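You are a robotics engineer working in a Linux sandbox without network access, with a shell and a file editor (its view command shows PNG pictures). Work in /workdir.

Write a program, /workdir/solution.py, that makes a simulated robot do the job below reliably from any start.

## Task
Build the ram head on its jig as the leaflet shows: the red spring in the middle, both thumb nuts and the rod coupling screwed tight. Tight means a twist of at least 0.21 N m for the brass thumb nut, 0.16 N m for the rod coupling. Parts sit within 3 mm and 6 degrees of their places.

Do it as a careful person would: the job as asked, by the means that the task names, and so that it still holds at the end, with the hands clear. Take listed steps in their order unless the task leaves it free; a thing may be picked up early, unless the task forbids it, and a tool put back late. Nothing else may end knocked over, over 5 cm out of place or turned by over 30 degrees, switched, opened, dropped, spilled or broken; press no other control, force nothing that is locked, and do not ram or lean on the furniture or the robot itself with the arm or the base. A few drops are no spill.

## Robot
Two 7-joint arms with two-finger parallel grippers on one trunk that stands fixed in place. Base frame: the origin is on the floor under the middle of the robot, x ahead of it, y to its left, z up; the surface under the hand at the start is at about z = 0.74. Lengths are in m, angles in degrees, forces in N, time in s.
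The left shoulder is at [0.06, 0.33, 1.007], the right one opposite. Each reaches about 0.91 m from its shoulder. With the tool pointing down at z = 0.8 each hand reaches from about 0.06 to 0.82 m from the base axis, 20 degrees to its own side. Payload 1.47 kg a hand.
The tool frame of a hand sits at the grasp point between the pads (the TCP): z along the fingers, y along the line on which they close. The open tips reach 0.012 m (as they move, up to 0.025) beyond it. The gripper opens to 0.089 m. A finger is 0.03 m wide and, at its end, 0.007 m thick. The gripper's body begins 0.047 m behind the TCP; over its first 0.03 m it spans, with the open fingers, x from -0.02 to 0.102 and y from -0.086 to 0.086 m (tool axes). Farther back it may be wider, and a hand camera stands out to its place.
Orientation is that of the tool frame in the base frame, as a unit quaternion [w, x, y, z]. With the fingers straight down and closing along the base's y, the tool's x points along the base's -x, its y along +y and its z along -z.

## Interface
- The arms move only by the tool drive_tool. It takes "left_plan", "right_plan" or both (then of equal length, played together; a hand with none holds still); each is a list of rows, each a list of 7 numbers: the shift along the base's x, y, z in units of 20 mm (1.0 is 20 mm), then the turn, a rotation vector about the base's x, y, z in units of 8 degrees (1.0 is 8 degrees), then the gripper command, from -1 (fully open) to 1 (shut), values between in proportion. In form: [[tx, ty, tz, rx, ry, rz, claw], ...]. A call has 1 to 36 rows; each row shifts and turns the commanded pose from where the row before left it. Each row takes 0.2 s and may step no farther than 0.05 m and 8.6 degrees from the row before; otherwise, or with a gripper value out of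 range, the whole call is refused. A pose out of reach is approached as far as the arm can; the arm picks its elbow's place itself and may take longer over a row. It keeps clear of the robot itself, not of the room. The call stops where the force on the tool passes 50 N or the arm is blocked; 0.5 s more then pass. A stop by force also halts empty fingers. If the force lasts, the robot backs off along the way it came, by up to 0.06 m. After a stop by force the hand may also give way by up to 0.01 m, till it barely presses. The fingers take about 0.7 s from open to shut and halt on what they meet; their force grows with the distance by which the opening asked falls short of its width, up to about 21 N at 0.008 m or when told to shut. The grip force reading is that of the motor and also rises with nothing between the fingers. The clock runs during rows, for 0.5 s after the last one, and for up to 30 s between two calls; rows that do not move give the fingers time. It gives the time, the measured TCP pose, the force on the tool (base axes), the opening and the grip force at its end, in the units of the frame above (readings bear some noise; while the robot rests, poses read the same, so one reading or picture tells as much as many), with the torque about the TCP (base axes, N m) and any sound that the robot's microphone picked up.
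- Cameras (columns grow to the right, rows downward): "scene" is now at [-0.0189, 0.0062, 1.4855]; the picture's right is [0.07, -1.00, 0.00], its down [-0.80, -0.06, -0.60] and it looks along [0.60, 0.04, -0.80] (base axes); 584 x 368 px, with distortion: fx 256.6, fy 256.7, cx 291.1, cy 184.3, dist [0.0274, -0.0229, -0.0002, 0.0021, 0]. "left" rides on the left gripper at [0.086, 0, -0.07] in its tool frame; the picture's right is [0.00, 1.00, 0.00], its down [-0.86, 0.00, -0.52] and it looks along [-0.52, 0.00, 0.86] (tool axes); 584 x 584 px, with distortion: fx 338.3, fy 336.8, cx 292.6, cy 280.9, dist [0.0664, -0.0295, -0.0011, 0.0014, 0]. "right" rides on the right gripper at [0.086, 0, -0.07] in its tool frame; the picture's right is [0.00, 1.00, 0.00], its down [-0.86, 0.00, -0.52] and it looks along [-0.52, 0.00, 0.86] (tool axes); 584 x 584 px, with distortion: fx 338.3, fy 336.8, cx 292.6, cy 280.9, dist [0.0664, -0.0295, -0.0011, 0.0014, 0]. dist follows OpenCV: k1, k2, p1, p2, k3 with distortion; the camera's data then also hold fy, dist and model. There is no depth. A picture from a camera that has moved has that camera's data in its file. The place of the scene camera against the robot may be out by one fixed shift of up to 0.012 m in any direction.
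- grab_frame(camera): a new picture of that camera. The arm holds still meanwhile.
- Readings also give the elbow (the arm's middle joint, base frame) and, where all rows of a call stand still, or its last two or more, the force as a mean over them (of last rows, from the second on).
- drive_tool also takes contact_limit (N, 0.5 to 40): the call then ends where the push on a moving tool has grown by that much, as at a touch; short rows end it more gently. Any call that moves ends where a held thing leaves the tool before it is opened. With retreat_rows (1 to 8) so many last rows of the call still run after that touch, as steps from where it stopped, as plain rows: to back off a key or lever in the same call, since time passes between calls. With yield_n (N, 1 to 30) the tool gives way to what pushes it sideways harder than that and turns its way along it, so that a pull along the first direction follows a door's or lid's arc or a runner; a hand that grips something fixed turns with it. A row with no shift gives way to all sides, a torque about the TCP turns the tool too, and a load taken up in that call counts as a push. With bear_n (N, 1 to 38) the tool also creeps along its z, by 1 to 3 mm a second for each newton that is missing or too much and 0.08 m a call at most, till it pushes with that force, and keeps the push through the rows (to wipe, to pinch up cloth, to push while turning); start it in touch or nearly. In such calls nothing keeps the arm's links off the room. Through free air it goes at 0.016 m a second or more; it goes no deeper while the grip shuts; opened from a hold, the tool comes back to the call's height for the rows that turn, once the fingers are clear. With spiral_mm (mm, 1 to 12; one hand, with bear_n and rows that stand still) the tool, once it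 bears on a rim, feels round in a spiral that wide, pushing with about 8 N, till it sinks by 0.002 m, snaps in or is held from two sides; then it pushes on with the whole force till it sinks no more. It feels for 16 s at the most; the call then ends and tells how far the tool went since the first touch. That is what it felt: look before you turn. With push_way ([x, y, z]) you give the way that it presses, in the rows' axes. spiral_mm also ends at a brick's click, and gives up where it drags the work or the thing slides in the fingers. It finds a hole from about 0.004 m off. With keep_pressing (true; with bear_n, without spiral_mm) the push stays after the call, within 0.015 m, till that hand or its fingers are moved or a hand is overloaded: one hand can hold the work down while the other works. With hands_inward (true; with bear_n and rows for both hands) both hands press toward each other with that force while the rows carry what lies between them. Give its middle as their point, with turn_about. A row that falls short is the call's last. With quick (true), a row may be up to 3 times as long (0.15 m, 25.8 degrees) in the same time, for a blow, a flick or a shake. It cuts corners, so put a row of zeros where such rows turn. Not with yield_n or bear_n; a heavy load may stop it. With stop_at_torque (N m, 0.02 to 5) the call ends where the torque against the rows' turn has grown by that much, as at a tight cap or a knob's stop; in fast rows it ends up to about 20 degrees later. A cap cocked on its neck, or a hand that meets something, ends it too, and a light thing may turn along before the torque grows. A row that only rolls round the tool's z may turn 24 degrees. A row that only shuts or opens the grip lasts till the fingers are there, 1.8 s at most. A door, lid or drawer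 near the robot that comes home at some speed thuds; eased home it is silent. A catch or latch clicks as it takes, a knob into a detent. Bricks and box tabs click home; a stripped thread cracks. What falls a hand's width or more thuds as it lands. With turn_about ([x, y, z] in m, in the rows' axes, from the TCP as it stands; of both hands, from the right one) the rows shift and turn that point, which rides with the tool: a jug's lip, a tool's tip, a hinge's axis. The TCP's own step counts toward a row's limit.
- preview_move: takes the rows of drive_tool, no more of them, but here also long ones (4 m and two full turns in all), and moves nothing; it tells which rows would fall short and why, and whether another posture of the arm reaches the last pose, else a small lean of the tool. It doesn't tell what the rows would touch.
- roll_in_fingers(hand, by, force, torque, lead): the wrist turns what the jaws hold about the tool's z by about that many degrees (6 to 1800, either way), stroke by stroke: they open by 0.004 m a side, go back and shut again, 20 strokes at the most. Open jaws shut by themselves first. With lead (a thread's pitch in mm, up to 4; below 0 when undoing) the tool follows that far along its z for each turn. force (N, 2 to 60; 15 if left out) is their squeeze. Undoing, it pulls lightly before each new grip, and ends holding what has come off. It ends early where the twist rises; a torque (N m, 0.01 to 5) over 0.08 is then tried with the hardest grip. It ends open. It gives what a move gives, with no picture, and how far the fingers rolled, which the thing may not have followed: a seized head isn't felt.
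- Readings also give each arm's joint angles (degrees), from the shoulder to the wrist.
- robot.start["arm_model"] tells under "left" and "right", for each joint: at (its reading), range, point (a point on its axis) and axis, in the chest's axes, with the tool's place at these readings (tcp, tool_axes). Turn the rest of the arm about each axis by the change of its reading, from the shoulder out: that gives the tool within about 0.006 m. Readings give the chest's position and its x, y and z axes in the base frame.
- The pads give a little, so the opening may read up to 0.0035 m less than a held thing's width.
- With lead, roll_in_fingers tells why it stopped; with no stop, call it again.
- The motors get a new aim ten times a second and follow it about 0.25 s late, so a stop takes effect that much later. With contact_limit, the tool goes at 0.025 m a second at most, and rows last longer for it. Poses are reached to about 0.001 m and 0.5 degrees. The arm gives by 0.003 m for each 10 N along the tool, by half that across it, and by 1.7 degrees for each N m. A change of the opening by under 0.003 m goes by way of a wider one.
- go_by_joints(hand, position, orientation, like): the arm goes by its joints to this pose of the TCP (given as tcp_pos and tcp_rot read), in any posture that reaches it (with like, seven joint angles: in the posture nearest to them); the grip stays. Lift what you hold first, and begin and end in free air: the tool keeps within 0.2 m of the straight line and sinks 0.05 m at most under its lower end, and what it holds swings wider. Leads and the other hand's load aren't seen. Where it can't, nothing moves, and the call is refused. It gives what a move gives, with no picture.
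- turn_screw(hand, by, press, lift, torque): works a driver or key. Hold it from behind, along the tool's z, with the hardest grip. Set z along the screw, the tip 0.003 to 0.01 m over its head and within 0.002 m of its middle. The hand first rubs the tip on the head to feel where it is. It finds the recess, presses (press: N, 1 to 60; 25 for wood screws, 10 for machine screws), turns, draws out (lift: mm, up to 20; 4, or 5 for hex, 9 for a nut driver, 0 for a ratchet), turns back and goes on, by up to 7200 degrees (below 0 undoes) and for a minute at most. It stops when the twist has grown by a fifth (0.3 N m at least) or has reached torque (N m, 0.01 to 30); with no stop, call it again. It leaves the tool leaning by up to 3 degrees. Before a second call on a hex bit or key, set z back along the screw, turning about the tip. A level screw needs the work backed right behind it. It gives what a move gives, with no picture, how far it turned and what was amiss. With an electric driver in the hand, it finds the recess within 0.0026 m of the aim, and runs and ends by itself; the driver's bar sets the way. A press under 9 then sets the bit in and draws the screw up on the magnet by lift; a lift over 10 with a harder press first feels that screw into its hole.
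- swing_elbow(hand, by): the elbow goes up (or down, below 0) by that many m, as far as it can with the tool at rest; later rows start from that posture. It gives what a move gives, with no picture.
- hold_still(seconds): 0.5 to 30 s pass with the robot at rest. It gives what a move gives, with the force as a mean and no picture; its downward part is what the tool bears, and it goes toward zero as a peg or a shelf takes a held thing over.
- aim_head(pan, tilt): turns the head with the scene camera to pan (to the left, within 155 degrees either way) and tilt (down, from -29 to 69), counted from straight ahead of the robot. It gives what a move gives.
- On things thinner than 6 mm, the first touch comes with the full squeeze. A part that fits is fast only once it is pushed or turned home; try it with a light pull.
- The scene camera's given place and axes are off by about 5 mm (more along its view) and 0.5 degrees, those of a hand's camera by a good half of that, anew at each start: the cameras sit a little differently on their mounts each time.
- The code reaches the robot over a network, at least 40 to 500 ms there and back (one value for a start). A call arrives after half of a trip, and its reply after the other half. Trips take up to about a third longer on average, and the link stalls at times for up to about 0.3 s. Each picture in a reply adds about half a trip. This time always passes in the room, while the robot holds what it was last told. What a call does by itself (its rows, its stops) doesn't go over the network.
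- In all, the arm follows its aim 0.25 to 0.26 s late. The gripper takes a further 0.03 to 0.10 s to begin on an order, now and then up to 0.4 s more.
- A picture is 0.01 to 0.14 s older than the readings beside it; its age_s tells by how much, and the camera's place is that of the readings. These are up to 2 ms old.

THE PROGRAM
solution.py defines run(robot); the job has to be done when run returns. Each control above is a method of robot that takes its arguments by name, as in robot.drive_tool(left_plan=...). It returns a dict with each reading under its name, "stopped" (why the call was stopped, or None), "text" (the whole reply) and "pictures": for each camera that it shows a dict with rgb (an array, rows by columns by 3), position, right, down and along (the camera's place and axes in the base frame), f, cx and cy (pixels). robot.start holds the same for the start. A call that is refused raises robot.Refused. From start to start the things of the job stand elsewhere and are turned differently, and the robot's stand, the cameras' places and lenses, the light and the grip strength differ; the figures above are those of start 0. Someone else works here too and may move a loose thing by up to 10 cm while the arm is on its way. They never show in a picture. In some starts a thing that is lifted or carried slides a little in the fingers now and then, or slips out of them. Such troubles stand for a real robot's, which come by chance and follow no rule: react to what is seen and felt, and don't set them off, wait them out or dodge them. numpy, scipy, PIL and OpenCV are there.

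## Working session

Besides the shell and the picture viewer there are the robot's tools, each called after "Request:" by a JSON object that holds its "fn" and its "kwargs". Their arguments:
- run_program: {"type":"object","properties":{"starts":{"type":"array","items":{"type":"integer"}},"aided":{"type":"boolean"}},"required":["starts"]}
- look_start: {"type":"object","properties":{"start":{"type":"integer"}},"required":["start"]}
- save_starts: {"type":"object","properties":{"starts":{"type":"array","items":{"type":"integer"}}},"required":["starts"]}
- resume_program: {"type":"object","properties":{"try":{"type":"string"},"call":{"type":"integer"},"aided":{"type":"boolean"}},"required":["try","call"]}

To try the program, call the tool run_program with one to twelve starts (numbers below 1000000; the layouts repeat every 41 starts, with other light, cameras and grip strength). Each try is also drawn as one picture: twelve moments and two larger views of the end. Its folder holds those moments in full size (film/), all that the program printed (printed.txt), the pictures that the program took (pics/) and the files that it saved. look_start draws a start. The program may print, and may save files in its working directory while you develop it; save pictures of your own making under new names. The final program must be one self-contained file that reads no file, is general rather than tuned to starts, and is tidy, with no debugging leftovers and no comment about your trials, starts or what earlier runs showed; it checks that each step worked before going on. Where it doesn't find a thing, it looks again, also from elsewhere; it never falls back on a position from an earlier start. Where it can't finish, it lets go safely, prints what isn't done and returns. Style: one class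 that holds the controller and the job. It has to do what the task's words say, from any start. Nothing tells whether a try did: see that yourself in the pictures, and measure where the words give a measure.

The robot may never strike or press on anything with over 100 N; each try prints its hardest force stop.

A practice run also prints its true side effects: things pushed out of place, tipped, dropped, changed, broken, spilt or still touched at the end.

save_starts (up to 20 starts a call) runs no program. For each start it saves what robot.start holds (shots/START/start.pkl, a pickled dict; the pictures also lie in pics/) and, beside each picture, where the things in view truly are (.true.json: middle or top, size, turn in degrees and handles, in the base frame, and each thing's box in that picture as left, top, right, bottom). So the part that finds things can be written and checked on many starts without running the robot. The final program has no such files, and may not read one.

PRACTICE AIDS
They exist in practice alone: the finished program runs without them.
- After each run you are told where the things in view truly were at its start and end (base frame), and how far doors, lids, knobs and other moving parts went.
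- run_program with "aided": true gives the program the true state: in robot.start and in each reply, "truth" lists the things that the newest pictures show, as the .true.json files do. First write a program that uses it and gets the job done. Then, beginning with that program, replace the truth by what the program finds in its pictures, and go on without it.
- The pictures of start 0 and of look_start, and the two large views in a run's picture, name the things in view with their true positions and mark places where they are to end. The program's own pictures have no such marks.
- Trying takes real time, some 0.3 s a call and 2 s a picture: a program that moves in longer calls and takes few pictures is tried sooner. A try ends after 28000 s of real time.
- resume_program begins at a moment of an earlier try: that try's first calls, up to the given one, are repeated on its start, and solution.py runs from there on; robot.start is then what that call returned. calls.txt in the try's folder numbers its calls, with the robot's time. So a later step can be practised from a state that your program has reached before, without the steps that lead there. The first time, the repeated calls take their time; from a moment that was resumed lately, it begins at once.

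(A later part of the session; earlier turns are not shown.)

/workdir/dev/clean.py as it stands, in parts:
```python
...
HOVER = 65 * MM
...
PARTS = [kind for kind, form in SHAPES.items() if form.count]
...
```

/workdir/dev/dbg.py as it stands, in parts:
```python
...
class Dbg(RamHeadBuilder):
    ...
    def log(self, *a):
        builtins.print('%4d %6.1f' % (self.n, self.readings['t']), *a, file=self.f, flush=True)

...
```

```bash
cd /workdir/runs; cat > ../dev/sm.sh <<'EOF'
#!/bin/bash
# sm.sh run from to : summary lines
awk -v a=${2:-0} -v b=${3:-99999} '$1>=a && $1<=b' /workdir/runs/$1/log.txt | grep -E "${4:-MOVE|HOVER|HOLD|INSERT|PRINT|END|PARTS|ODD|TWIST|NONE}" | sed -e 's/views \[.*//' -e 's/TRUE //g' -e 's/yellow spring/ys/g' -e 's/red spring/rs/g' -e 's/ram //g' -e 's/  */ /g' | cut -c1-190
EOF
chmod +x ../dev/sm.sh; ../dev/sm.sh 011_start4
```

```text
 63 97.7 PARTS 71s jig [ 0.6597 -0.0794 0.7411] yaw 0.03 missing {} 
 63 97.7 MOVE punch #0 right SEAT cost 0.0 from [ 0.494 -0.162 0.798] yaw -30 tilt 0 to [ 0.66 -0.079 0.82 ] yaw -30 tilt 0 across 0 depth 12.0 (1s, real 265)
 66 130.2 HOVER punch score 0.60 col 1.00 shift [-0.6 0.3 0. ] punch err [-1.2 1.3 0.8] tilt 0
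 73 139.8 HOLD punch score 0.38/0.38 d [-0.2 0. -0.9] a -0.7 prior punch err [-1.2 0.7 0.5] tilt 1
 77 146.7 INSERT punch True calls 4 rest [-0.1 0.2 3.8]
 81 150.2 MOVE punch #1 right SEAT cost 0.3 from [ 0.542 -0.034 0.798] yaw -20 tilt 1 to [ 0.701 -0.08 0.82 ] yaw -100 tilt 1 across 0 depth 12.0 (8s, real 331)
 84 161.2 HOVER punch score 0.55 col 1.00 shift [-0.6 0.3 0. ] punch err [-1.1 0.3 0.8] tilt 0
 91 172.2 HOLD punch score 0.40/0.39 d [-0.2 -0. -0.6] a -1.3 prior punch err [0.3 0.8 0.2] tilt 0
 95 178.8 INSERT punch True calls 4 rest [-0.1 0.4 -2.5]
 99 182.7 MOVE punch #2 right SEAT cost 0.4 from [0.438 0.177 0.798] yaw -70 tilt 2 to [ 0.68 -0.043 0.82 ] yaw -220 tilt 2 across 0 depth 12.0 (13s, real 390)
 102 200.7 HOVER punch score 0.65 col 1.00 shift [-0.3 0.9 0. ] punch err [-0.7 0.5 0.8] tilt 0
 109 213.9 HOLD punch score 0.23/0.25 d [-0.1 0. -1.2] a 3.4 prior punch err [ 0.7 -0.5 0.7] tilt 1
 113 220.5 INSERT punch True calls 4 rest [ 0.3 -0.6 -0.9]
 117 224.3 MOVE punch #3 left SEAT cost 0.8 from [0.712 0.055 0.798] yaw 160 tilt 2 to [ 0.638 -0.044 0.82 ] yaw 200 tilt 2 across 0 depth 12.0 (10s, real 457)
 121 244.0 HOVER punch score 0.62 col 1.00 shift [0. 0. 0.] punch err [ 0.4 -0.2 0.8] tilt 0
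 128 254.7 HOLD punch score 0.17/0.18 d [-0.3 0. -0.6] a 0.9 prior punch err [-0.1 -0.6 0.3] tilt 2
 132 261.7 INSERT punch True calls 4 rest [ 0.3 -0.8 -0.4]
 136 265.5 MOVE punch #4 left SEAT cost 0.3 from [0.742 0.133 0.798] yaw 190 tilt 3 to [ 0.618 -0.079 0.82 ] yaw 160 tilt 3 across 0 depth 12.0 (19s, real 534)
 140 287.6 HOVER punch score 0.64 col 1.00 shift [ 0.1 -0.4 0. ] punch err [ 0.5 -0.7 0.8] tilt 0
 147 297.9 HOLD punch score 0.15/0.16 d [ 0.6 -0. 0.5] a 4.4 prior punch err [ 0.4 -0.4 0.8] tilt 0
 151 304.7 INSERT punch True calls 4 rest [-0. -0.1 -0.7]
 155 308.8 MOVE punch #5 left SEAT cost 2.0 from [0.798 0.07 0.801] yaw 170 tilt 20 to [ 0.63 -0.108 0.823] yaw 140 tilt 20 across 5 depth 6.5 (14s, real 610)
 158 326.9 HOVER punch score 0.61 col 1.00 shift [ 0.5 -0.2 0. ] punch err [0. 0.1 0.8] tilt 0
 165 336.9 HOLD punch score 0.28/0.30 d [ 0.4 -0. -0.1] a 2.0 prior punch err [ 0.5 -0.1 0.3] tilt 2
 169 343.7 INSERT punch True calls 4 rest [ 0.3 -0.1 -1.8]
 173 347.4 MOVE punch #6 right SEAT cost 2.8 from [ 0.796 -0.037 0.804] yaw -150 tilt 25 to [ 0.678 -0.118 0.826] yaw -130 tilt 25 across -5 depth 6.5 (7s, real 673)
 178 366.0 HOVER punch score 0.63 col 1.00 shift [-0.3 0.4 0. ] punch err [-0.2 0.6 0.8] tilt 0
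 185 375.9 HOLD punch score 0.48/0.49 d [-1.3 -0. 1.4] a -0.0 prior punch err [-0.7 -0.3 0.1] tilt 0
 189 382.6 INSERT punch True calls 4 rest [-0.1 -0.3 -1.2]
 193 386.6 SEEN punch score 0.00 col 1.00 d [0. 0. 0.] NONE punch err [-0.1 0.6 0.8] tilt 0
 196 392.2 MOVE rs #7 right SEAT cost 0.0 from [ 0.465 -0.32 0.774] yaw -260 tilt 0 to [ 0.66 -0.079 0.836] yaw -250 tilt 0 across 0 depth 5.0 (0s, real 737)
 199 396.1 HOVER rs score 0.87 col 1.00 shift [-0.3 -0.1 0. ] rs err [-0.9 0. 1.6] tilt 0
 206 406.0 HOLD rs score 0.56/0.57 d [ 0.1 0. -0.6] a -1.0 prior rs err [-0.4 0.6 0.6] tilt 0
 210 411.1 INSERT rs True calls 4 rest [ 1. -0.8 -0.1]
 214 414.5 MOVE ys #8 right SEAT cost 0.0 from [ 0.533 -0.383 0.774] yaw -280 tilt 0 to [ 0.701 -0.079 0.836] yaw -260 tilt 0 across 0 depth 5.0 (1s, real 779)
 218 421.5 HOVER ys score 0.85 col 1.00 shift [-0.1 -0.2 0. ] ys err [-0.7 -0. 1.6] tilt 0
 225 432.1 HOLD ys score 0.57/0.59 d [-0.4 0. -0.4] a -1.3 prior ys err [0.4 0.1 1.4] tilt 0
 229 437.1 INSERT ys True calls 4 rest [1.1 1.2 0.1]
 233 440.5 MOVE ys #9 right SEAT cost 0.1 from [ 0.566 -0.194 0.775] yaw -270 tilt 0 to [ 0.68 -0.043 0.837] yaw -260 tilt 0 across 0 depth 3.5 (0s, real 826)
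 237 446.4 HOVER ys score 0.84 col 1.00 shift [-0.5 -0.3 0. ] ys err [-0.2 0.4 1.6] tilt 0
 244 455.9 HOLD ys score 0.64/0.66 d [-0.1 -0. -0.2] a -1.5 prior ys err [-0.4 0.3 1.1] tilt 0
 248 461.6 INSERT ys True calls 4 rest [-0.9 -0.3 0.1]
 252 465.1 MOVE ys #10 right SEAT cost 0.1 from [ 0.518 -0.205 0.775] yaw -270 tilt 0 to [ 0.639 -0.044 0.837] yaw -280 tilt 0 across 0 depth 3.5 (1s, real 873)
 256 471.9 HOVER ys score 0.85 col 1.00 shift [-0.4 -0.2 0. ] ys err [-0.9 0.6 1.6] tilt 0
 263 482.7 HOLD ys score 0.54/0.57 d [-0.1 0. 0.1] a -1.2 prior ys err [0. 0.4 1.2] tilt 0
 267 487.9 INSERT ys True calls 4 rest [ 1.3 -0.5 -0.1]
 271 491.3 MOVE ys #11 right SEAT cost 0.0 from [ 0.45 -0.127 0.774] yaw -280 tilt 0 to [ 0.618 -0.079 0.836] yaw -280 tilt 0 across 0 depth 5.0 (0s, real 922)
 275 497.2 HOVER ys score 0.85 col 1.00 shift [-0.5 -0.3 0. ] ys err [-1. 0.3 1.6] tilt 0
 282 506.6 HOLD ys score 0.45/0.46 d [-0.2 -0. -0.5] a -0.7 prior ys err [-0.3 0.4 0.5] tilt 0
 286 511.7 INSERT ys True calls 4 rest [ 0.7 -0.1 -0.3]
 290 515.1 MOVE ys #12 right SEAT cost 0.2 from [ 0.613 -0.333 0.775] yaw -300 tilt 0 to [ 0.639 -0.115 0.837] yaw -230 tilt 0 across 0 depth 3.5 (1s, real 958)
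 294 520.7 HOVER ys score 0.83 col 1.00 shift [-0.4 -0. 0. ] ys err [-0.3 0.6 1.6] tilt 0
 301 531.1 HOLD ys score 0.56/0.56 d [-0.1 -0. -0.1] a -1.0 prior ys err [-0.2 0.5 1.4] tilt 0
 305 536.3 INSERT ys True calls 4 rest [-0.2 0.8 0. ]
 309 539.8 MOVE ys #13 right SEAT cost 0.3 from [ 0.674 -0.33 0.777] yaw -250 tilt 0 to [ 0.68 -0.115 0.839] yaw -150 tilt 0 across 0 depth 2.0 (1s, real 997)
 313 545.6 HOVER ys score 0.84 col 1.00 shift [-0.3 -0.5 0. ] ys err [-0.8 0.6 1.6] tilt 0
 320 557.3 HOLD ys score 0.46/0.46 d [-0.4 0. 1.2] a 0.8 prior ys err [-0.5 -0.6 1.5] tilt 0
 324 562.4 INSERT ys True calls 4 rest [ 0.4 0.4 -0.1]
 328 565.9 SEEN ys score 0.00 col 1.00 d [0. 0. 0.] NONE ys err [-0.1 -0.4 1.6] tilt 0
 331 570.6 MOVE sleeve #14 right SEAT cost 1.0 from [ 0.524 -0.336 0.786] yaw -260 tilt 1 to [ 0.659 -0.142 0.838] yaw -150 tilt 1 across 0 depth -2.0 (10s, real 1055)
 334 583.7 HOVER sleeve score 0.72 col 1.00 shift [-0.3 0. 0. ] spacer sleeve err [-0.6 0.3 1.1] tilt 0
 341 595.5 HOLD sleeve score 0.49/0.50 d [-0.2 -0. 1.6] a -0.3 prior spacer sleeve err [-1.2 -0.5 1.3] tilt 1
 345 601.8 INSERT sleeve True calls 4 rest [ 0. -0.2 -0. ]
 349 605.7 MOVE sleeve #15 right SEAT cost 1.1 from [ 0.665 -0.287 0.784] yaw -160 tilt 0 to [ 0.66 -0.012 0.836] yaw -90 tilt 0 across -5 depth 0.0 (10s, real 1115)
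 353 621.8 HOVER sleeve score 0.79 col 1.00 shift [ 0.2 -0.2 0. ] spacer sleeve err [ 0. -148.3 -50.9] tilt 0
 360 632.1 HOLD sleeve score 0.67/0.67 d [-0. 0. 0.7] a -0.2 prior ys err [-18.1 27.5 74.9] tilt 0
 364 638.3 INSERT sleeve True calls 4 rest [-0.1 -0.3 -0.1]
 368 642.0 SEEN ys score 0.00 col 0.00 d [0. 0. 0.] NONE ys err [-0.8 -0.4 1.6] tilt 0
 368 642.0 SEEN ys score 0.00 col 0.00 d [0. 0. 0.] NONE ys err [-0.8 -0.5 1.6] tilt 0
 368 642.0 SEEN ys score 0.00 col 1.00 d [0. 0. 0.] NONE ys err [-1.6 -0.4 1.6] tilt 0
 371 648.2 MOVE back plate #16 left SEAT cost 3.1 from [0.863 0.24 0.781] yaw 172 tilt 30 to [ 0.653 -0.078 0.869] yaw 170 tilt 30 across -5 depth 2.0 (3s, real 1195)
 375 661.7 HOVER back plate score 0.63 col 1.00 shift [0.2 0.1 0. ] back plate err [ 0.4 -0.3 1.3] tilt 0
 382 673.8 HOLD back plate score 0.42/0.42 d [-0.1 -0. 0.5] a -0.3 prior back plate err [-0.1 -0.2 0.6] tilt 1
 386 679.3 INSERT back plate True calls 4 rest [ 0.7 -0. -0.4]
 390 682.5 MOVE thumb nut #17 right SEAT cost 0.7 from [ 0.713 -0.256 0.77 ] yaw -170 tilt 0 to [ 0.66 -0.141 0.865] yaw -160 tilt 0 across 0 depth 6.5 (1s, real 1275)
 394 692.4 HOVER thumb nut score 0.77 col 1.00 shift [ 0. -0.2 0. ] spacer sleeve err [ 52.6 -115.3 -60.9] tilt 0
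 401 701.6 HOLD thumb nut score 0.67/0.68 d [-0.6 -0. 0.9] a 2.0 prior back plate err [ -2.3 -60.2 31.6] tilt 0
 405 706.0 INSERT thumb nut True calls 4 rest [ 1.1 -0.3 7.4]
 413 878.4 TWIST 0.307
 416 880.4 MOVE thumb nut #18 right SEAT cost 1.4 from [ 0.787 -0.322 0.771] yaw -210 tilt 5 to [ 0.658 -0.018 0.866] yaw -150 tilt 5 across 0 depth 5.0 (3s, real 1704)
 420 889.8 HOVER thumb nut score 0.78 col 1.00 shift [-0.2 -0.2 0. ] spacer sleeve err [ 128. -182.2 -60.9] tilt 0
 428 902.9 HOLD thumb nut score 0.55/0.56 d [-0.6 0. 0.8] a 0.7 prior back plate err [-0.5 62.6 33.7] tilt 0
 432 908.1 INSERT thumb nut True calls 4 rest [-0.1 -0.6 7. ]
 440 1081.8 TWIST 0.300
 443 1083.9 SEEN thumb nut score 0.00 col 0.00 d [0. 0. 4.8] NONE spacer sleeve err [-0.3 -0.4 34.1] tilt 0
 449 1093.6 MOVE coupling #19 right SEAT cost 0.2 from [ 0.673 -0.445 0.77 ] yaw -190 tilt 0 to [ 0.66 -0.079 0.887] yaw -160 tilt 0 across 0 depth 5.0 (0s, real 1951)
 453 1099.6 HOVER coupling score 0.54 col 1.00 shift [-0.4 0.1 0. ] spacer sleeve err [ 12.9 -303.6 -51.9] tilt 0
 460 1110.4 HOLD coupling score 0.44/0.44 d [-0.7 0. 1.1] a -0.2 prior back plate err [-2.8 -1.4 63.9] tilt 0
 466 1116.5 INSERT coupling True calls 6 rest [-0. -0. 7.2]
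 474 1291.1 TWIST 0.283
 479 1298.8 PRINT The head is built.
 479 1298.8 END real 2217
```

```bash
cd /workdir/runs; grep END 011_start*/log.txt; ../dev/sm.sh 011_start14 0 9999 'PRINT|PARTS|ODD|TWIST|stop cost|SLID|INSERT.*(False|calls ([5-9]|[1-9][0-9]))'; echo; ../dev/sm.sh 011_start2 0 9999 'PRINT|PARTS|ODD|TWIST|stop cost|SLID|INSERT.*(False|calls ([5-9]|[1-9][0-9]))';echo; ../dev/sm.sh 011_start0 0 620 'PRINT|PARTS|ODD|TWIST|stop cost|SLID|INSERT.*(False|calls ([5-9]|[1-9][0-9]))'
```

```text
011_start0/log.txt: 914 2040.5 END real 5639
011_start14/log.txt: 643 1545.5 END real 2548
011_start2/log.txt: 998 2473.9 END real 3720
011_start4/log.txt: 479 1298.8 END real 2217
 63 94.2 PARTS 89s jig [ 0.6095 -0.0295 0.7409] yaw 0.12 missing {} 
 63 94.2 ODD punch [0.5524 0.1191 0.7516] lean 86 score 0.61
 173 287.2 MOVE punch #6 left stop cost 1.3 from [0.551 0.077 0.778] yaw 268 tilt -5 to [0.422 0.028 0.775] yaw 135 tilt -5 across 0 depth 2.0 (29s, real 591)
 181 330.0 PRINT Setback: the fingers did not shut on the punch
 225 381.2 PARTS 44s jig [ 0.6095 -0.0295 0.7409] yaw 0.12 missing {} 
 225 381.2 ODD punch [0.5554 0.1205 0.7487] lean 86 score 0.57
 225 381.2 MOVE punch #6 right stop cost 1.4 from [0.556 0.082 0.771] yaw -269 tilt 0 to [0.424 0.026 0.771] yaw -45 tilt 0 across 5 depth 6.5 (39s, real 807)
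 241 441.9 MOVE punch #6 right stop cost 3.2 from [0.414 0.036 0.774] yaw -45 tilt -35 to [0.396 0.167 0.796] yaw -40 tilt 51 across 5 depth 2.0 (19s, real 916)
 476 844.1 PRINT Setback: the fingers did not shut on the thumb nut
 519 899.1 PARTS 15s jig [ 0.6095 -0.0295 0.7409] yaw 0.12 missing {} 
 557 1124.8 TWIST 0.256
 600 1333.0 TWIST 0.253
 632 1531.4 TWIST 0.283
 643 1545.5 PRINT The head is built.

 63 102.8 PARTS 85s jig [0.7101 0.0702 0.7398] yaw 0.05 missing {} 
 63 102.8 ODD punch [0.6488 0.2221 0.7476] lean 86 score 0.66
 108 209.4 PRINT Setback: the part slipped out of the fingers
 150 266.1 PARTS 37s jig [0.7101 0.0702 0.7398] yaw 0.05 missing {} 
 150 266.1 ODD punch [0.6487 0.2214 0.7476] lean 86 score 0.58
 150 266.1 ODD punch [0.5722 0.0334 0.7476] lean 86 score 0.58
 195 367.9 PRINT Setback: the part slipped out of the fingers
 237 423.1 PARTS 48s jig [0.7101 0.0702 0.7398] yaw 0.05 missing {} 
 237 423.1 ODD punch [0.5724 0.0328 0.7476] lean 86 score 0.63
 237 423.1 ODD punch [0.6488 0.2218 0.7476] lean 86 score 0.61
 237 423.1 ODD punch [0.5556 0.1143 0.7476] lean 86 score 0.57
 237 423.1 MOVE punch #4 right stop cost 4.4 from [ 0.59 -0.013 0.774] yaw -249 tilt -35 to [0.526 0.017 0.79 ] yaw -230 tilt 51 across 9 depth 3.5 (14s, real 840)
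 271 516.5 MOVE punch #5 right stop cost 1.2 from [0.529 0.149 0.769] yaw -52 tilt 0 to [0.46 0. 0.769] yaw -180 tilt 0 across 0 depth 6.5 (22s, real 984)
 287 568.2 MOVE punch #5 left stop cost 1.8 from [0.653 0.187 0.769] yaw 97 tilt 0 to [ 0.414 -0.116 0.769] yaw 225 tilt 0 across 9 depth 6.5 (42s, real 1085)
 303 628.6 MOVE punch #5 left stop cost 3.4 from [0.469 0. 0.773] yaw 180 tilt -35 to [ 0.52 -0.027 0.794] yaw 200 tilt 51 across 5 depth 2.0 (15s, real 1175)
 307 648.5 MOVE punch #5 left stop cost 3.3 from [0.468 0.004 0.773] yaw 182 tilt -35 to [ 0.52 -0.027 0.794] yaw 200 tilt 51 across 5 depth 2.0 (17s, real 1228)
 340 716.2 MOVE punch #6 right stop cost 3.8 from [ 0.426 -0.104 0.773] yaw -135 tilt -35 to [0.52 0.039 0.794] yaw -90 tilt 51 across 5 depth 2.0 (35s, real 1409)
 371 801.7 INSERT punch True calls 5 rest [-0.4 -0.1 -0.4]
 464 998.8 PRINT Setback: the right arm fell short of its goal
 476 1017.1 PRINT Setback: the right arm fell short of its goal
 515 1071.0 PARTS 31s jig [0.7101 0.0702 0.7398] yaw 0.05 missing {} 
 543 1162.4 PRINT Setback: the right arm fell short of its goal
 556 1182.4 PRINT Setback: the right arm fell short of its goal
 560 1186.1 PRINT Setback: the right arm fell short of its goal
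 599 1238.2 PARTS 27s jig [0.7101 0.0702 0.7398] yaw 0.05 missing {} 
 627 1319.6 PRINT Setback: the right arm fell short of its goal
 640 1340.8 PRINT Setback: the right arm fell short of its goal
 679 1393.8 PARTS 29s jig [0.7101 0.0702 0.7398] yaw 0.05 missing {} 
 721 1510.3 PRINT Setback: the right arm fell short of its goal
 760 1563.6 PARTS 24s jig [0.7101 0.0702 0.7398] yaw 0.05 missing {} 
 797 1646.9 MOVE thumb nut #17 right stop cost 2.3 from [ 0.803 -0.14 0.772] yaw -170 tilt 16 to [ 0.459 -0. 0.772] yaw -170 tilt 16 across -5 depth 3.5 (71s, real 2692)
 854 1895.8 TWIST 0.029
 860 1938.0 TWIST 0.270
 863 1940.2 MOVE thumb nut #18 right stop cost 0.7 from [ 0.74 -0.202 0.769] yaw -170 tilt 0 to [0.46 0. 0.769] yaw -140 tilt 0 across 0 depth 6.5 (11s, real 3073)
 896 2007.6 INSERT thumb nut True calls 6 rest [-0.6 0. 6.9]
 922 2161.8 TWIST 0.036
 928 2202.8 TWIST 0.310
 931 2205.1 MOVE coupling #19 right stop cost 0.6 from [ 0.718 -0.283 0.768] yaw -180 tilt 0 to [0.46 0. 0.768] yaw -140 tilt 0 across 0 depth 5.0 (11s, real 3378)
 988 2426.8 TWIST 0.033
 993 2466.2 TWIST 0.199
 998 2473.9 PRINT The head is built.

 63 120.3 PARTS 65s jig [ 0.6094 -0.0299 0.7408] yaw -0.13 missing {} 
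 88 194.0 PRINT Setback: the part slipped out of the fingers
 127 255.9 PARTS 35s jig [ 0.6094 -0.0299 0.7408] yaw -0.13 missing {} 
 127 255.9 ODD punch [0.3804 0.1604 0.7486] lean 86 score 0.56
 220 447.9 MOVE punch #6 left stop cost 5.0 from [0.375 0.106 0.776] yaw 84 tilt -45 to [0.424 0.023 0.798] yaw 80 tilt 41 across 9 depth 0.0 (20s, real 794)
 228 479.6 PRINT Setback: the part slipped out of the fingers
 270 550.0 PARTS 58s jig [ 0.6094 -0.0299 0.7408] yaw -0.13 missing {} 
 270 550.0 ODD punch [0.3847 0.1705 0.7486] lean 86 score 0.63
 270 550.0 MOVE punch #6 left stop cost 5.4 from [0.385 0.115 0.776] yaw 90 tilt -45 to [0.424 0.023 0.798] yaw 80 tilt 41 across 9 depth 0.0 (17s, real 1017)
 280 604.2 PRINT Setback: the part slipped out of the fingers
 322 673.3 PARTS 51s jig [ 0.6094 -0.0299 0.7408] yaw -0.13 missing {} 
 322 673.3 ODD punch [0.4152 0.0442 0.7486] lean 86 score 0.58
 322 673.3 MOVE punch #6 right stop cost 0.7 from [0.412 0.001 0.77 ] yaw -94 tilt -0 to [ 0.42 -0. 0.77] yaw -270 tilt -0 across 0 depth 6.5 (30s, real 1260)
 337 734.7 MOVE punch #6 left stop cost 5.8 from [0.42 0.011 0.776] yaw 270 tilt -45 to [ 0.4 -0.012 0.798] yaw 210 tilt 41 across 9 depth 0.0 (21s, real 1397)
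 458 983.9 PRINT Setback: the part slipped out of the fingers
 497 1044.3 PARTS 37s jig [ 0.6094 -0.0299 0.7408] yaw -0.13 missing {} 
 497 1044.3 ODD ys [ 0.6308 -0.1479 0.7506] lean 90 score 0.95
 534 1135.4 PRINT Setback: no way was found to bring a ys to its seat
 576 1229.8 PARTS 40s jig [ 0.6094 -0.0299 0.7408] yaw -0.13 missing {} 
 576 1229.8 ODD ys [ 0.6067 -0.1407 0.7506] lean 90 score 0.92
 576 1229.8 PRINT Setback: no way was found to bring a ys to its seat
 618 1327.2 PARTS 49s jig [ 0.6094 -0.0299 0.7408] yaw -0.13 missing {} 
 618 1327.2 ODD ys [ 0.6072 -0.1407 0.7506] lean 90 score 0.97
 618 1327.2 PRINT Setback: no way was found to bring a ys to its seat
```

```bash
cd /workdir/runs; cat > ../dev/dt.sh <<'EOF'
#!/bin/bash
awk -v a=$2 -v b=$3 '$1>=a && $1<=b' /workdir/runs/$1/log.txt | grep -v -E '   part| look |SEEN' | sed -e 's/TRUE //g' -e 's/yellow spring/ys/g' -e 's/ram //g' -e "s/{'contact_limit': \([0-9]*\)}/cl\1/" -e 's/stopped in row//' -e 's/the force on the tool changed.*/touch/' -e 's/, / /g' -e 's/  */ /g' | cut -c1-${4:-230}
EOF
chmod +x ../dev/dt.sh; ../dev/dt.sh 011_start14 173 182;echo; ../dev/dt.sh 011_start14 468 477; echo; ../dev/dt.sh 011_start2 452 478
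```

```text
 173 287.2 MOVE punch #6 left stop cost 1.3 from [0.551 0.077 0.778] yaw 268 tilt -5 to [0.422 0.028 0.775] yaw 135 tilt -5 across 0 depth 2.0 (29s real 591)
 174 320.5 . drive left 16 [0.5499 0.0773 0.8663] [268. -5.4 0. ] gap 0.0357 F [-0.9 -0.1 0.6] J [-96 -49 105 104 57 70 79] E [0.14 0.11 1.19] 
 175 322.0 . drive left 2 cl8 [0.5524 0.0773 0.8422] [268.4 -5.4 -0.1] gap 0.0357 F [0.5 0.2 0.4] J [-97 -51 108 105 59 68 78] E [0.14 0.1 1.18] 
 177 323.1 HOVER punch score 0.65 col 1.00 shift [-1.2 2.7 0. ] punch err [-1.2 1.1 3.9] tilt 85
 178 325.9 . drive left 3 cl6 [0.5506 0.0798 0.7977] [269.5 -5.4 -0.1] gap 0.0357 F [0.2 0.0 -0.2] J [-99 -53 112 107 63 64 77] E [0.15 0.09 1.17] 
 179 327.2 . drive left 1 cl6 [0.5502 0.0808 0.7771] [268.9 -5.4 -0.2] gap 0.0357 F [-0.1 -0.4 0.9] J [-100 -55 114 107 65 62 75] E [0.15 0.09 1.16] 
 180 328.4 . drive left 1 [0.5544 0.0804 0.786 ] [269.1 -5.3 0.5] gap 0.0 F [1.0 0.4 13.8] J [-100 -55 114 106 64 62 76] E [0.15 0.09 1.16] 
 181 330.0 . drive left 1 [0.5545 0.0804 0.7852] [269.1 -5.3 0.5] gap 0.036 F [-0.1 -0.2 0.3] J [-100 -55 114 106 64 62 76] E [0.15 0.09 1.16] 
 181 330.0 PRINT Setback: the fingers did not shut on the punch

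 468 823.8 MOVE thumb nut #17 right SEAT cost 0.8 from [ 0.64 -0.274 0.77 ] yaw -180 tilt 0 to [ 0.61 -0.092 0.865] yaw -160 tilt 0 across 0 depth 6.5 (4s real 1652)
 469 832.1 . drive left 16 [0.3315 0.453 1.0501] [90. 0. -0.2] gap 0.0323 F [0.1 0.3 0.1] J [-137 56 138 132 -34 95 -77] E [-0.08 0.51 1.2 ] 
 470 836.0 . drive right 12 [ 0.6412 -0.2749 0.8354] [-180. -0.2 -0.1] gap 0.0401 F [0.0 0.2 0.1] J [-24 35 36 98 -24 55 20] E [ 0.26 -0.39 1.22] 
 472 837.1 HOVER thumb nut score 0.79 col 1.00 shift [ 0.4 -0.2 0. ] brass thumb nut err [ -15.4 -109.1 0.9] tilt 0
 473 840.4 . drive right 3 cl6 [ 0.6409 -0.2737 0.7887] [-180. 0.2 -0.1] gap 0.0401 F [-0.2 0.5 -0.6] J [-23 40 34 99 -28 50 23] E [ 0.28 -0.39 1.2 ] 
 474 841.8 . drive right 1 cl6 [ 0.6394 -0.274 0.7694] [-179.9 0.1 0.3] gap 0.0401 F [0.2 -1.0 -0.9] J [-22 42 32 100 -29 48 24] E [ 0.28 -0.39 1.19] 
 475 842.9 . drive right 1 [ 0.6395 -0.2742 0.7695] [-180. 0.2 0.3] gap 0.0 F [0.3 0.2 -0.1] J [-22 42 32 100 -29 48 24] E [ 0.28 -0.39 1.19] 
 476 844.1 . drive right 1 [ 0.6395 -0.2742 0.7695] [-180. 0.2 0.3] gap 0.0403 F [-0.9 1.2 0.7] J [-22 42 32 100 -29 48 24] E [ 0.28 -0.39 1.19] 
 476 844.1 PRINT Setback: the fingers did not shut on the thumb nut

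 452 958.4 . drive left 4 [0.6869 0.1041 0.8967] [220.1 12.1 0.3] gap 0.0246 F [-0.5 0.8 -0.5] J [-120 -54 120 75 38 67 43] E [0.23 0.13 1.16] 
 454 959.5 MOVE ys #11 right SEAT cost 1.2 from [ 0.711 -0.13 0.772] yaw -160 tilt 9 to [0.666 0.068 0.834] yaw -140 tilt 9 across 0 depth 5.0 (19s real 1825)
 455 983.4 . drive left 18 [0.3292 0.4497 1.0497] [89.9 0.1 0.1] gap 0.0246 F [-1.1 -0.1 0.6] J [-45 -38 15 135 10 82 -124] E [-0.03 0.22 1.27] 
 456 987.2 . drive right 14 [ 0.7101 -0.1282 0.8369] [-159.8 8.9 -0.1] gap 0.0333 F [-0.5 0.1 0.4] J [163 -56 -127 77 -49 60 21] E [ 0.32 -0.37 1.15] 
 458 988.4 HOVER ys score 0.84 col 1.00 shift [0. 0. 0.] ys err [ 0.4 -0.5 0.3] tilt 0
 459 991.2 . drive right 3 cl6 [ 0.7098 -0.1301 0.7926] [-159.9 9. 0.1] gap 0.0333 F [-0.1 -0.1 0.2] J [163 -60 -129 78 -52 56 23] E [ 0.33 -0.37 1.13] 
 460 992.7 . drive right 2 cl6 [ 0.711 -0.1295 0.7716] [-159.9 9. 0.1] gap 0.0333 F [0.8 0.0 0.5] J [164 -62 -130 78 -54 55 23] E [ 0.34 -0.37 1.11] 
 461 993.8 . drive right 1 [ 0.7111 -0.1296 0.7717] [-159.9 9. 0.1] gap 0.0198 F [0.4 -0.5 -0.1] J [164 -62 -130 78 -54 55 23] E [ 0.34 -0.37 1.11] 
 462 995.6 . drive right 5 [ 0.7111 -0.1293 0.8582] [-160. 9. -0.] foot [ 3.4 -198.6 86.5] gap 0.0198 F [-0.2 0.5 0.0] J [163 -55 -126 76 -48 62 20] E [ 0.32 -0.36 1.15] 
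 463 998.0 . drive right 7 [0.6607 0.0382 0.8858] [-142.3 9.1 0.3] foot [-47.2 -30.6 114.1] gap 0.0198 F [-0.5 -0.9 0.0] J [176 -76 -92 63 -81 86 21] E [ 0.35 -0.3 1.07] 
 464 998.8 . drive right 1 [0.661 0.0376 0.886 ] [-142.3 9.1 0.2] foot [-46.9 -31.1 114.3] gap 0.0198 F [-0.1 -0.3 -0.6] J [176 -76 -92 63 -80 86 21] E [ 0.35 -0.3 1.07] 
 464 998.8 PRINT Setback: the right arm fell short of its goal
 465 1003.0 . drive right 16 [0.4598 0.0015 0.8448] [-260.1 8.9 0.1] foot [-249.9 -71.3 73.1] gap 0.0198 F [0.8 0.2 0.4] J [161 -64 -94 104 -69 88 163] E [ 0.33 -0.37 1.13] 
 466 1004.0 . drive right 1 cl8 [0.4591 0.0031 0.836 ] [-260.1 9. -0.4] foot [-250.4 -69.7 64.3] gap 0.0198 F [-0.6 -0.2 -1.1] J [162 -65 -96 105 -70 87 164] E [ 0.33 -0.36 1.13] 
 468 1005.2 HOLD ys score 0.71/0.72 d [0.5 0. 0.5] a -1.8 prior ys err [0.3 0.1 0.4] tilt 1
 469 1008.5 . drive right 3 cl5 [0.4597 0.0027 0.7841] [-259.6 9. -0.2] foot [-249.8 -70.1 12.4] gap 0.0198 F [-0.2 -0.2 0.5] J [163 -69 -100 106 -74 84 165] E [ 0.34 -0.36 1.1 ] 
 470 1010.0 . drive right 1 cl3 [0.4597 0.0029 0.7719] [-260.1 9. -0.2] foot [-249.8 -69.9 0.2] gap 0.0198 F [0.0 -0.4 1.4] J [163 -69 -102 106 -75 82 165] E [ 0.34 -0.36 1.1 ] STOP 1 (right hand): touch
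 471 1011.1 . drive right 1 [0.4598 0.0028 0.7718] [-260.1 9. -0.2] gap 0.0339 F [0.6 0.6 0.2] J [163 -69 -102 106 -75 82 165] E [ 0.34 -0.36 1.1 ] 
 472 1012.6 . drive right 4 [0.4591 0.0026 0.8364] [-260.2 9.1 -0.3] gap 0.0339 F [-0.3 -0.4 -0.4] J [162 -64 -96 105 -69 87 163] E [ 0.33 -0.36 1.13] 
 475 1016.3 . drive right 6 [0.6041 0.0205 0.9375] [-233.6 1.2 -0.2] gap 0.0883 F [-0.1 0.0 0.5] J [175 -68 -93 65 -70 97 114] E [ 0.33 -0.3 1.12] 
 476 1017.1 . drive right 1 [0.605 0.0202 0.9387] [-233.7 1.3 -0.3] gap 0.0883 F [-0.6 -0.3 -0.7] J [175 -67 -93 64 -70 97 114] E [ 0.34 -0.3 1.12] 
 476 1017.1 PRINT Setback: the right arm fell short of its goal
```

```bash
cd /workdir/runs; ../dev/dt.sh 011_start0 81 88;echo; ../dev/dt.sh 011_start0 220 228; echo; ../dev/dt.sh 011_start0 270 280; echo; ../dev/dt.sh 011_start0 449 458; echo;  ../dev/dt.sh 011_start2 104 108; echo;  ../dev/dt.sh 011_start2 191 195
```

```text
 81 180.8 MOVE punch #1 right SEAT cost 0.0 from [0.378 0.168 0.798] yaw 0 tilt 0 to [ 0.651 -0.03 0.82 ] yaw -30 tilt 0 across 0 depth 12.0 (0s real 337)
 82 184.4 . drive right 8 [0.3779 0.1657 0.8616] [ 0. -0.2 -0.3] gap 0.0354 F [0.4 0.1 -0.6] J [-84 -39 132 94 32 62 -142] E [ 0.08 -0.11 1.21] 
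 84 185.7 HOVER punch score 0.59 col 1.00 shift [-0.4 -0.2 0. ] punch err [-0.7 0.7 0.5] tilt 0
 85 188.9 . drive right 3 cl6 [0.3781 0.1669 0.8174] [0. 0.1 0. ] gap 0.0354 F [-0.1 0.0 -0.2] J [-87 -42 135 96 34 57 -144] E [ 0.09 -0.1 1.2 ] 
 86 190.6 . drive right 1 cl6 [0.3773 0.1684 0.7977] [0. 0.1 0. ] gap 0.0354 F [0.0 -0.8 -0.5] J [-88 -44 136 96 36 55 -144] E [ 0.08 -0.1 1.19] 
 87 192.0 . drive right 1 [0.3773 0.1683 0.7981] [0. 0.1 0.1] gap 0.0217 F [-0.5 -0.3 -0.4] J [-88 -44 136 96 36 55 -144] E [ 0.08 -0.1 1.19] 
 88 194.0 . drive right 5 [0.3784 0.1686 0.8836] [0. 0. 0.1] gap 0.0 F [0.2 -0.5 0.0] J [-85 -38 131 92 31 64 -141] E [ 0.08 -0.12 1.22] 
 88 194.0 PRINT Setback: the part slipped out of the fingers

 220 447.9 MOVE punch #6 left stop cost 5.0 from [0.375 0.106 0.776] yaw 84 tilt -45 to [0.424 0.023 0.798] yaw 80 tilt 41 across 9 depth 0.0 (20s real 794)
 221 467.2 . drive left 12 [0.3739 0.1088 0.8824] [ 84.5 -44.6 -0.2] gap 0.0358 F [0.4 -1.3 -0.3] J [-5 32 66 115 -47 100 -14] E [0.24 0.3 1.24] 
 222 469.7 . drive left 3 cl8 [0.3755 0.105 0.8411] [ 83.9 -44.7 0.1] gap 0.0358 F [0.8 0.0 0.0] J [-1 37 61 115 -50 97 -11] E [0.26 0.29 1.23] 
 224 471.0 HOVER punch score 0.79 col 1.00 shift [ 0.2 -0.9 0. ] punch err [ 0.1 -0.1 0.8] tilt 85
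 225 474.6 . drive left 3 cl6 [0.3756 0.1035 0.796 ] [ 85. -44.8 0.2] gap 0.0358 F [0.4 0.4 -0.3] J [2 43 57 114 -54 95 -7] E [0.28 0.27 1.2 ] 
 226 476.4 . drive left 1 cl6 [0.3754 0.1063 0.7775] [ 85.6 -44.3 -0.6] gap 0.0358 F [0.1 -0.4 0.1] J [3 44 55 115 -56 93 -5] E [0.28 0.27 1.2 ] 
 227 477.7 . drive left 1 [0.3752 0.1064 0.7776] [ 85.6 -44.3 -0.6] gap 0.0221 F [-1.0 -0.1 0.0] J [3 44 55 115 -56 93 -6] E [0.28 0.27 1.2 ] 
 228 479.6 . drive left 5 [0.3762 0.1051 0.8744] [ 85.6 -44.2 -0.6] gap 0.0132 F [0.0 0.7 0.6] J [-4 33 65 114 -48 100 -13] E [0.24 0.29 1.24] 
 228 479.6 PRINT Setback: the part slipped out of the fingers

 270 550.0 PARTS 58s jig [ 0.6094 -0.0299 0.7408] yaw -0.13 missing {} views [236 239 242 245 248 251 255 258 261 264 267 270]
 270 550.0 ODD punch [0.3847 0.1705 0.7486] lean 86 score 0.63
 270 550.0 MOVE punch #6 left stop cost 5.4 from [0.385 0.115 0.776] yaw 90 tilt -45 to [0.424 0.023 0.798] yaw 80 tilt 41 across 9 depth 0.0 (17s real 1017)
 271 584.3 . drive right 14 [ 0.331 -0.4491 1.0516] [-89.9 -0.2 -0. ] gap 0.0888 F [0.9 -0.3 -0.2] J [-98 -62 43 131 38 100 -157] E [ 0.13 -0.1 1.18] 
 272 588.2 . drive left 10 [0.3839 0.12 0.8414] [ 90.1 -44.7 0.1] gap 0.0358 F [0.3 -0.7 0.3] J [-103 -24 149 117 -18 77 -35] E [0.12 0.18 1.26] 
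 273 589.2 . drive left 1 cl8 [0.384 0.115 0.8414] [ 89.6 -44.7 0.2] gap 0.0358 F [0.4 0.2 -0.2] J [-102 -24 150 116 -18 77 -35] E [0.12 0.18 1.25] 
 275 590.6 HOVER punch score 0.80 col 1.00 shift [ 0.5 -0.3 0. ] punch err [-0. 0.5 0.8] tilt 85
 276 595.0 . drive left 3 cl6 [0.3864 0.1137 0.7967] [ 89.6 -44.7 0.2] gap 0.0358 F [-0.6 -0.1 -0.2] J [-103 -30 150 116 -15 71 -35] E [0.13 0.16 1.24] 
 277 596.8 . drive left 2 cl6 [0.3847 0.1148 0.7764] [ 90. -44.4 -0.5] gap 0.0358 F [0.6 -0.8 0.0] J [-104 -32 151 117 -16 68 -34] E [0.13 0.15 1.23] 
 278 598.2 . drive left 1 [0.3847 0.1141 0.7766] [ 90. -44.4 -0.5] gap 0.0215 F [0.3 -0.8 0.2] J [-104 -32 151 117 -16 68 -34] E [0.13 0.15 1.23] 
 279 600.5 . drive left 6 [0.3835 0.1148 0.8767] [ 90. -44.2 -0.5] foot [-225.4 200.7 107.7] gap 0.0215 F [-0.9 0.1 -0.3] J [-100 -20 147 116 -19 81 -36] E [0.11 0.19 1.27] 
 280 604.2 . drive left 12 [0.4242 0.0222 0.8775] [80.1 41.2 -0.3] gap 0.0 F [0.1 0.1 0.0] J [-116 -6 142 134 64 49 -121] E [0.12 0.27 1.29] STOP 12 (left hand): the held thing left the tool; the commanded pose is now the measured
 280 604.2 PRINT Setback: the part slipped out of the fingers

 449 966.4 MOVE ys #11 right SEAT cost 0.1 from [ 0.619 -0.168 0.775] yaw -170 tilt 0 to [ 0.568 -0.03 0.837] yaw -140 tilt 0 across 0 depth 3.5 (1s real 1771)
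 450 970.1 . drive right 6 [ 0.6217 -0.1658 0.8641] [-170. 0. -0.2] gap 0.0338 F [-0.3 -0.3 0.6] J [-110 -71 92 92 72 88 -31] E [ 0.2 -0.09 1.1 ] 
 451 972.0 . drive right 2 cl8 [ 0.6183 -0.168 0.8399] [-170.1 -0.1 -0.1] gap 0.0338 F [0.1 0.0 -0.9] J [-109 -73 94 94 73 86 -32] E [ 0.2 -0.08 1.09] 
 453 973.3 HOVER ys score 0.81 col 1.00 shift [ 0.1 -0.1 0. ] ys err [-0.5 0.4 1.3] tilt 0
 454 976.8 . drive right 3 cl6 [ 0.6187 -0.1681 0.794 ] [-170.1 -0. 0.3] gap 0.0338 F [0.1 -0.2 0.4] J [-109 -76 98 95 76 81 -32] E [ 0.2 -0.08 1.07] 
 455 978.4 . drive right 1 cl6 [ 0.6192 -0.1687 0.7756] [-170.1 -0.1 -0.1] gap 0.0338 F [-0.9 -0.6 1.0] J [-110 -77 99 95 77 80 -33] E [ 0.21 -0.08 1.07] 
 456 979.7 . drive right 1 [ 0.6192 -0.1686 0.7758] [-170.2 -0.1 -0.1] gap 0.0195 F [0.8 -0.1 -0.3] J [-110 -77 99 95 77 80 -33] E [ 0.21 -0.07 1.07] 
 457 981.8 . drive right 5 [ 0.6205 -0.1668 0.86 ] [-170.1 -0.1 -0.1] foot [ 11.5 -136.7 84.2] gap 0.0195 F [-0.2 -0.2 -0.5] J [-110 -71 92 92 71 87 -31] E [ 0.2 -0.08 1.1 ] 
 458 983.9 . drive right 6 [ 0.5598 -0.0548 0.8881] [-144.8 0.2 0.4] gap 0.0002 F [-0.2 1.3 -0.5] J [-94 -68 90 95 68 88 -44] E [ 0.14 -0.06 1.12] STOP 6 (right hand): the held thing left the tool; the commanded pose is now the me
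 458 983.9 PRINT Setback: the part slipped out of the fingers

 104 202.2 HOVER punch score 0.56 col 1.00 shift [0.5 0.2 0. ] punch err [-0.5 0.9 -0.4] tilt 0
 105 205.1 . drive left 3 cl6 [0.5727 0.0327 0.8197] [140. 4.9 -0.2] gap 0.0356 F [-0.3 0.0 -0.3] J [11 32 21 102 -15 44 -1] E [0.25 0.28 1.23] 
 106 206.5 . drive left 1 cl6 [0.5739 0.0329 0.8006] [140. 5. -0.4] gap 0.0356 F [-0.8 -0.9 -0.1] J [12 34 20 103 -16 41 0] E [0.26 0.27 1.22] 
 107 207.6 . drive left 1 [0.574 0.0325 0.8009] [140. 5. -0.4] gap 0.022 F [0.5 0.3 -0.3] J [12 34 20 103 -16 41 0] E [0.26 0.27 1.22] 
 108 209.4 . drive left 5 [0.5741 0.0324 0.8833] [139.9 4.8 0.1] gap 0.0 F [0.2 0.7 -0.7] J [10 27 23 99 -12 52 -3] E [0.23 0.28 1.25] 
 108 209.4 PRINT Setback: the part slipped out of the fingers

 191 359.8 HOVER punch score 0.64 col 1.00 shift [-0. -0.1 0. ] punch err [-0.3 0.9 -0.4] tilt 0
 192 362.7 . drive left 3 cl6 [0.5607 0.1051 0.8173] [209.9 -0.4 0.2] gap 0.0355 F [-0.6 0.6 -0.7] J [-14 34 43 107 -29 50 73] E [0.26 0.34 1.23] 
 193 364.2 . drive left 2 cl6 [0.56 0.1064 0.7963] [209.9 0.3 -0.1] gap 0.0355 F [0.3 -0.3 0.8] J [-13 35 41 108 -31 48 75] E [0.26 0.34 1.22] 
 194 365.4 . drive left 1 [0.56 0.1063 0.7967] [209.9 0.3 -0.1] gap 0.0215 F [-0.2 0.2 0.8] J [-13 35 41 108 -31 48 75] E [0.26 0.34 1.22] 
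 195 367.9 . drive left 4 [0.5613 0.1063 0.8682] [209.9 0.4 -0. ] gap 0.0001 F [0.2 -0.5 -0.4] J [-17 29 47 106 -25 56 71] E [0.24 0.34 1.25] STOP 4 (left hand): the held thing left the tool; the commanded pose is now the measured
 195 367.9 PRINT Setback: the part slipped out of the fingers
```

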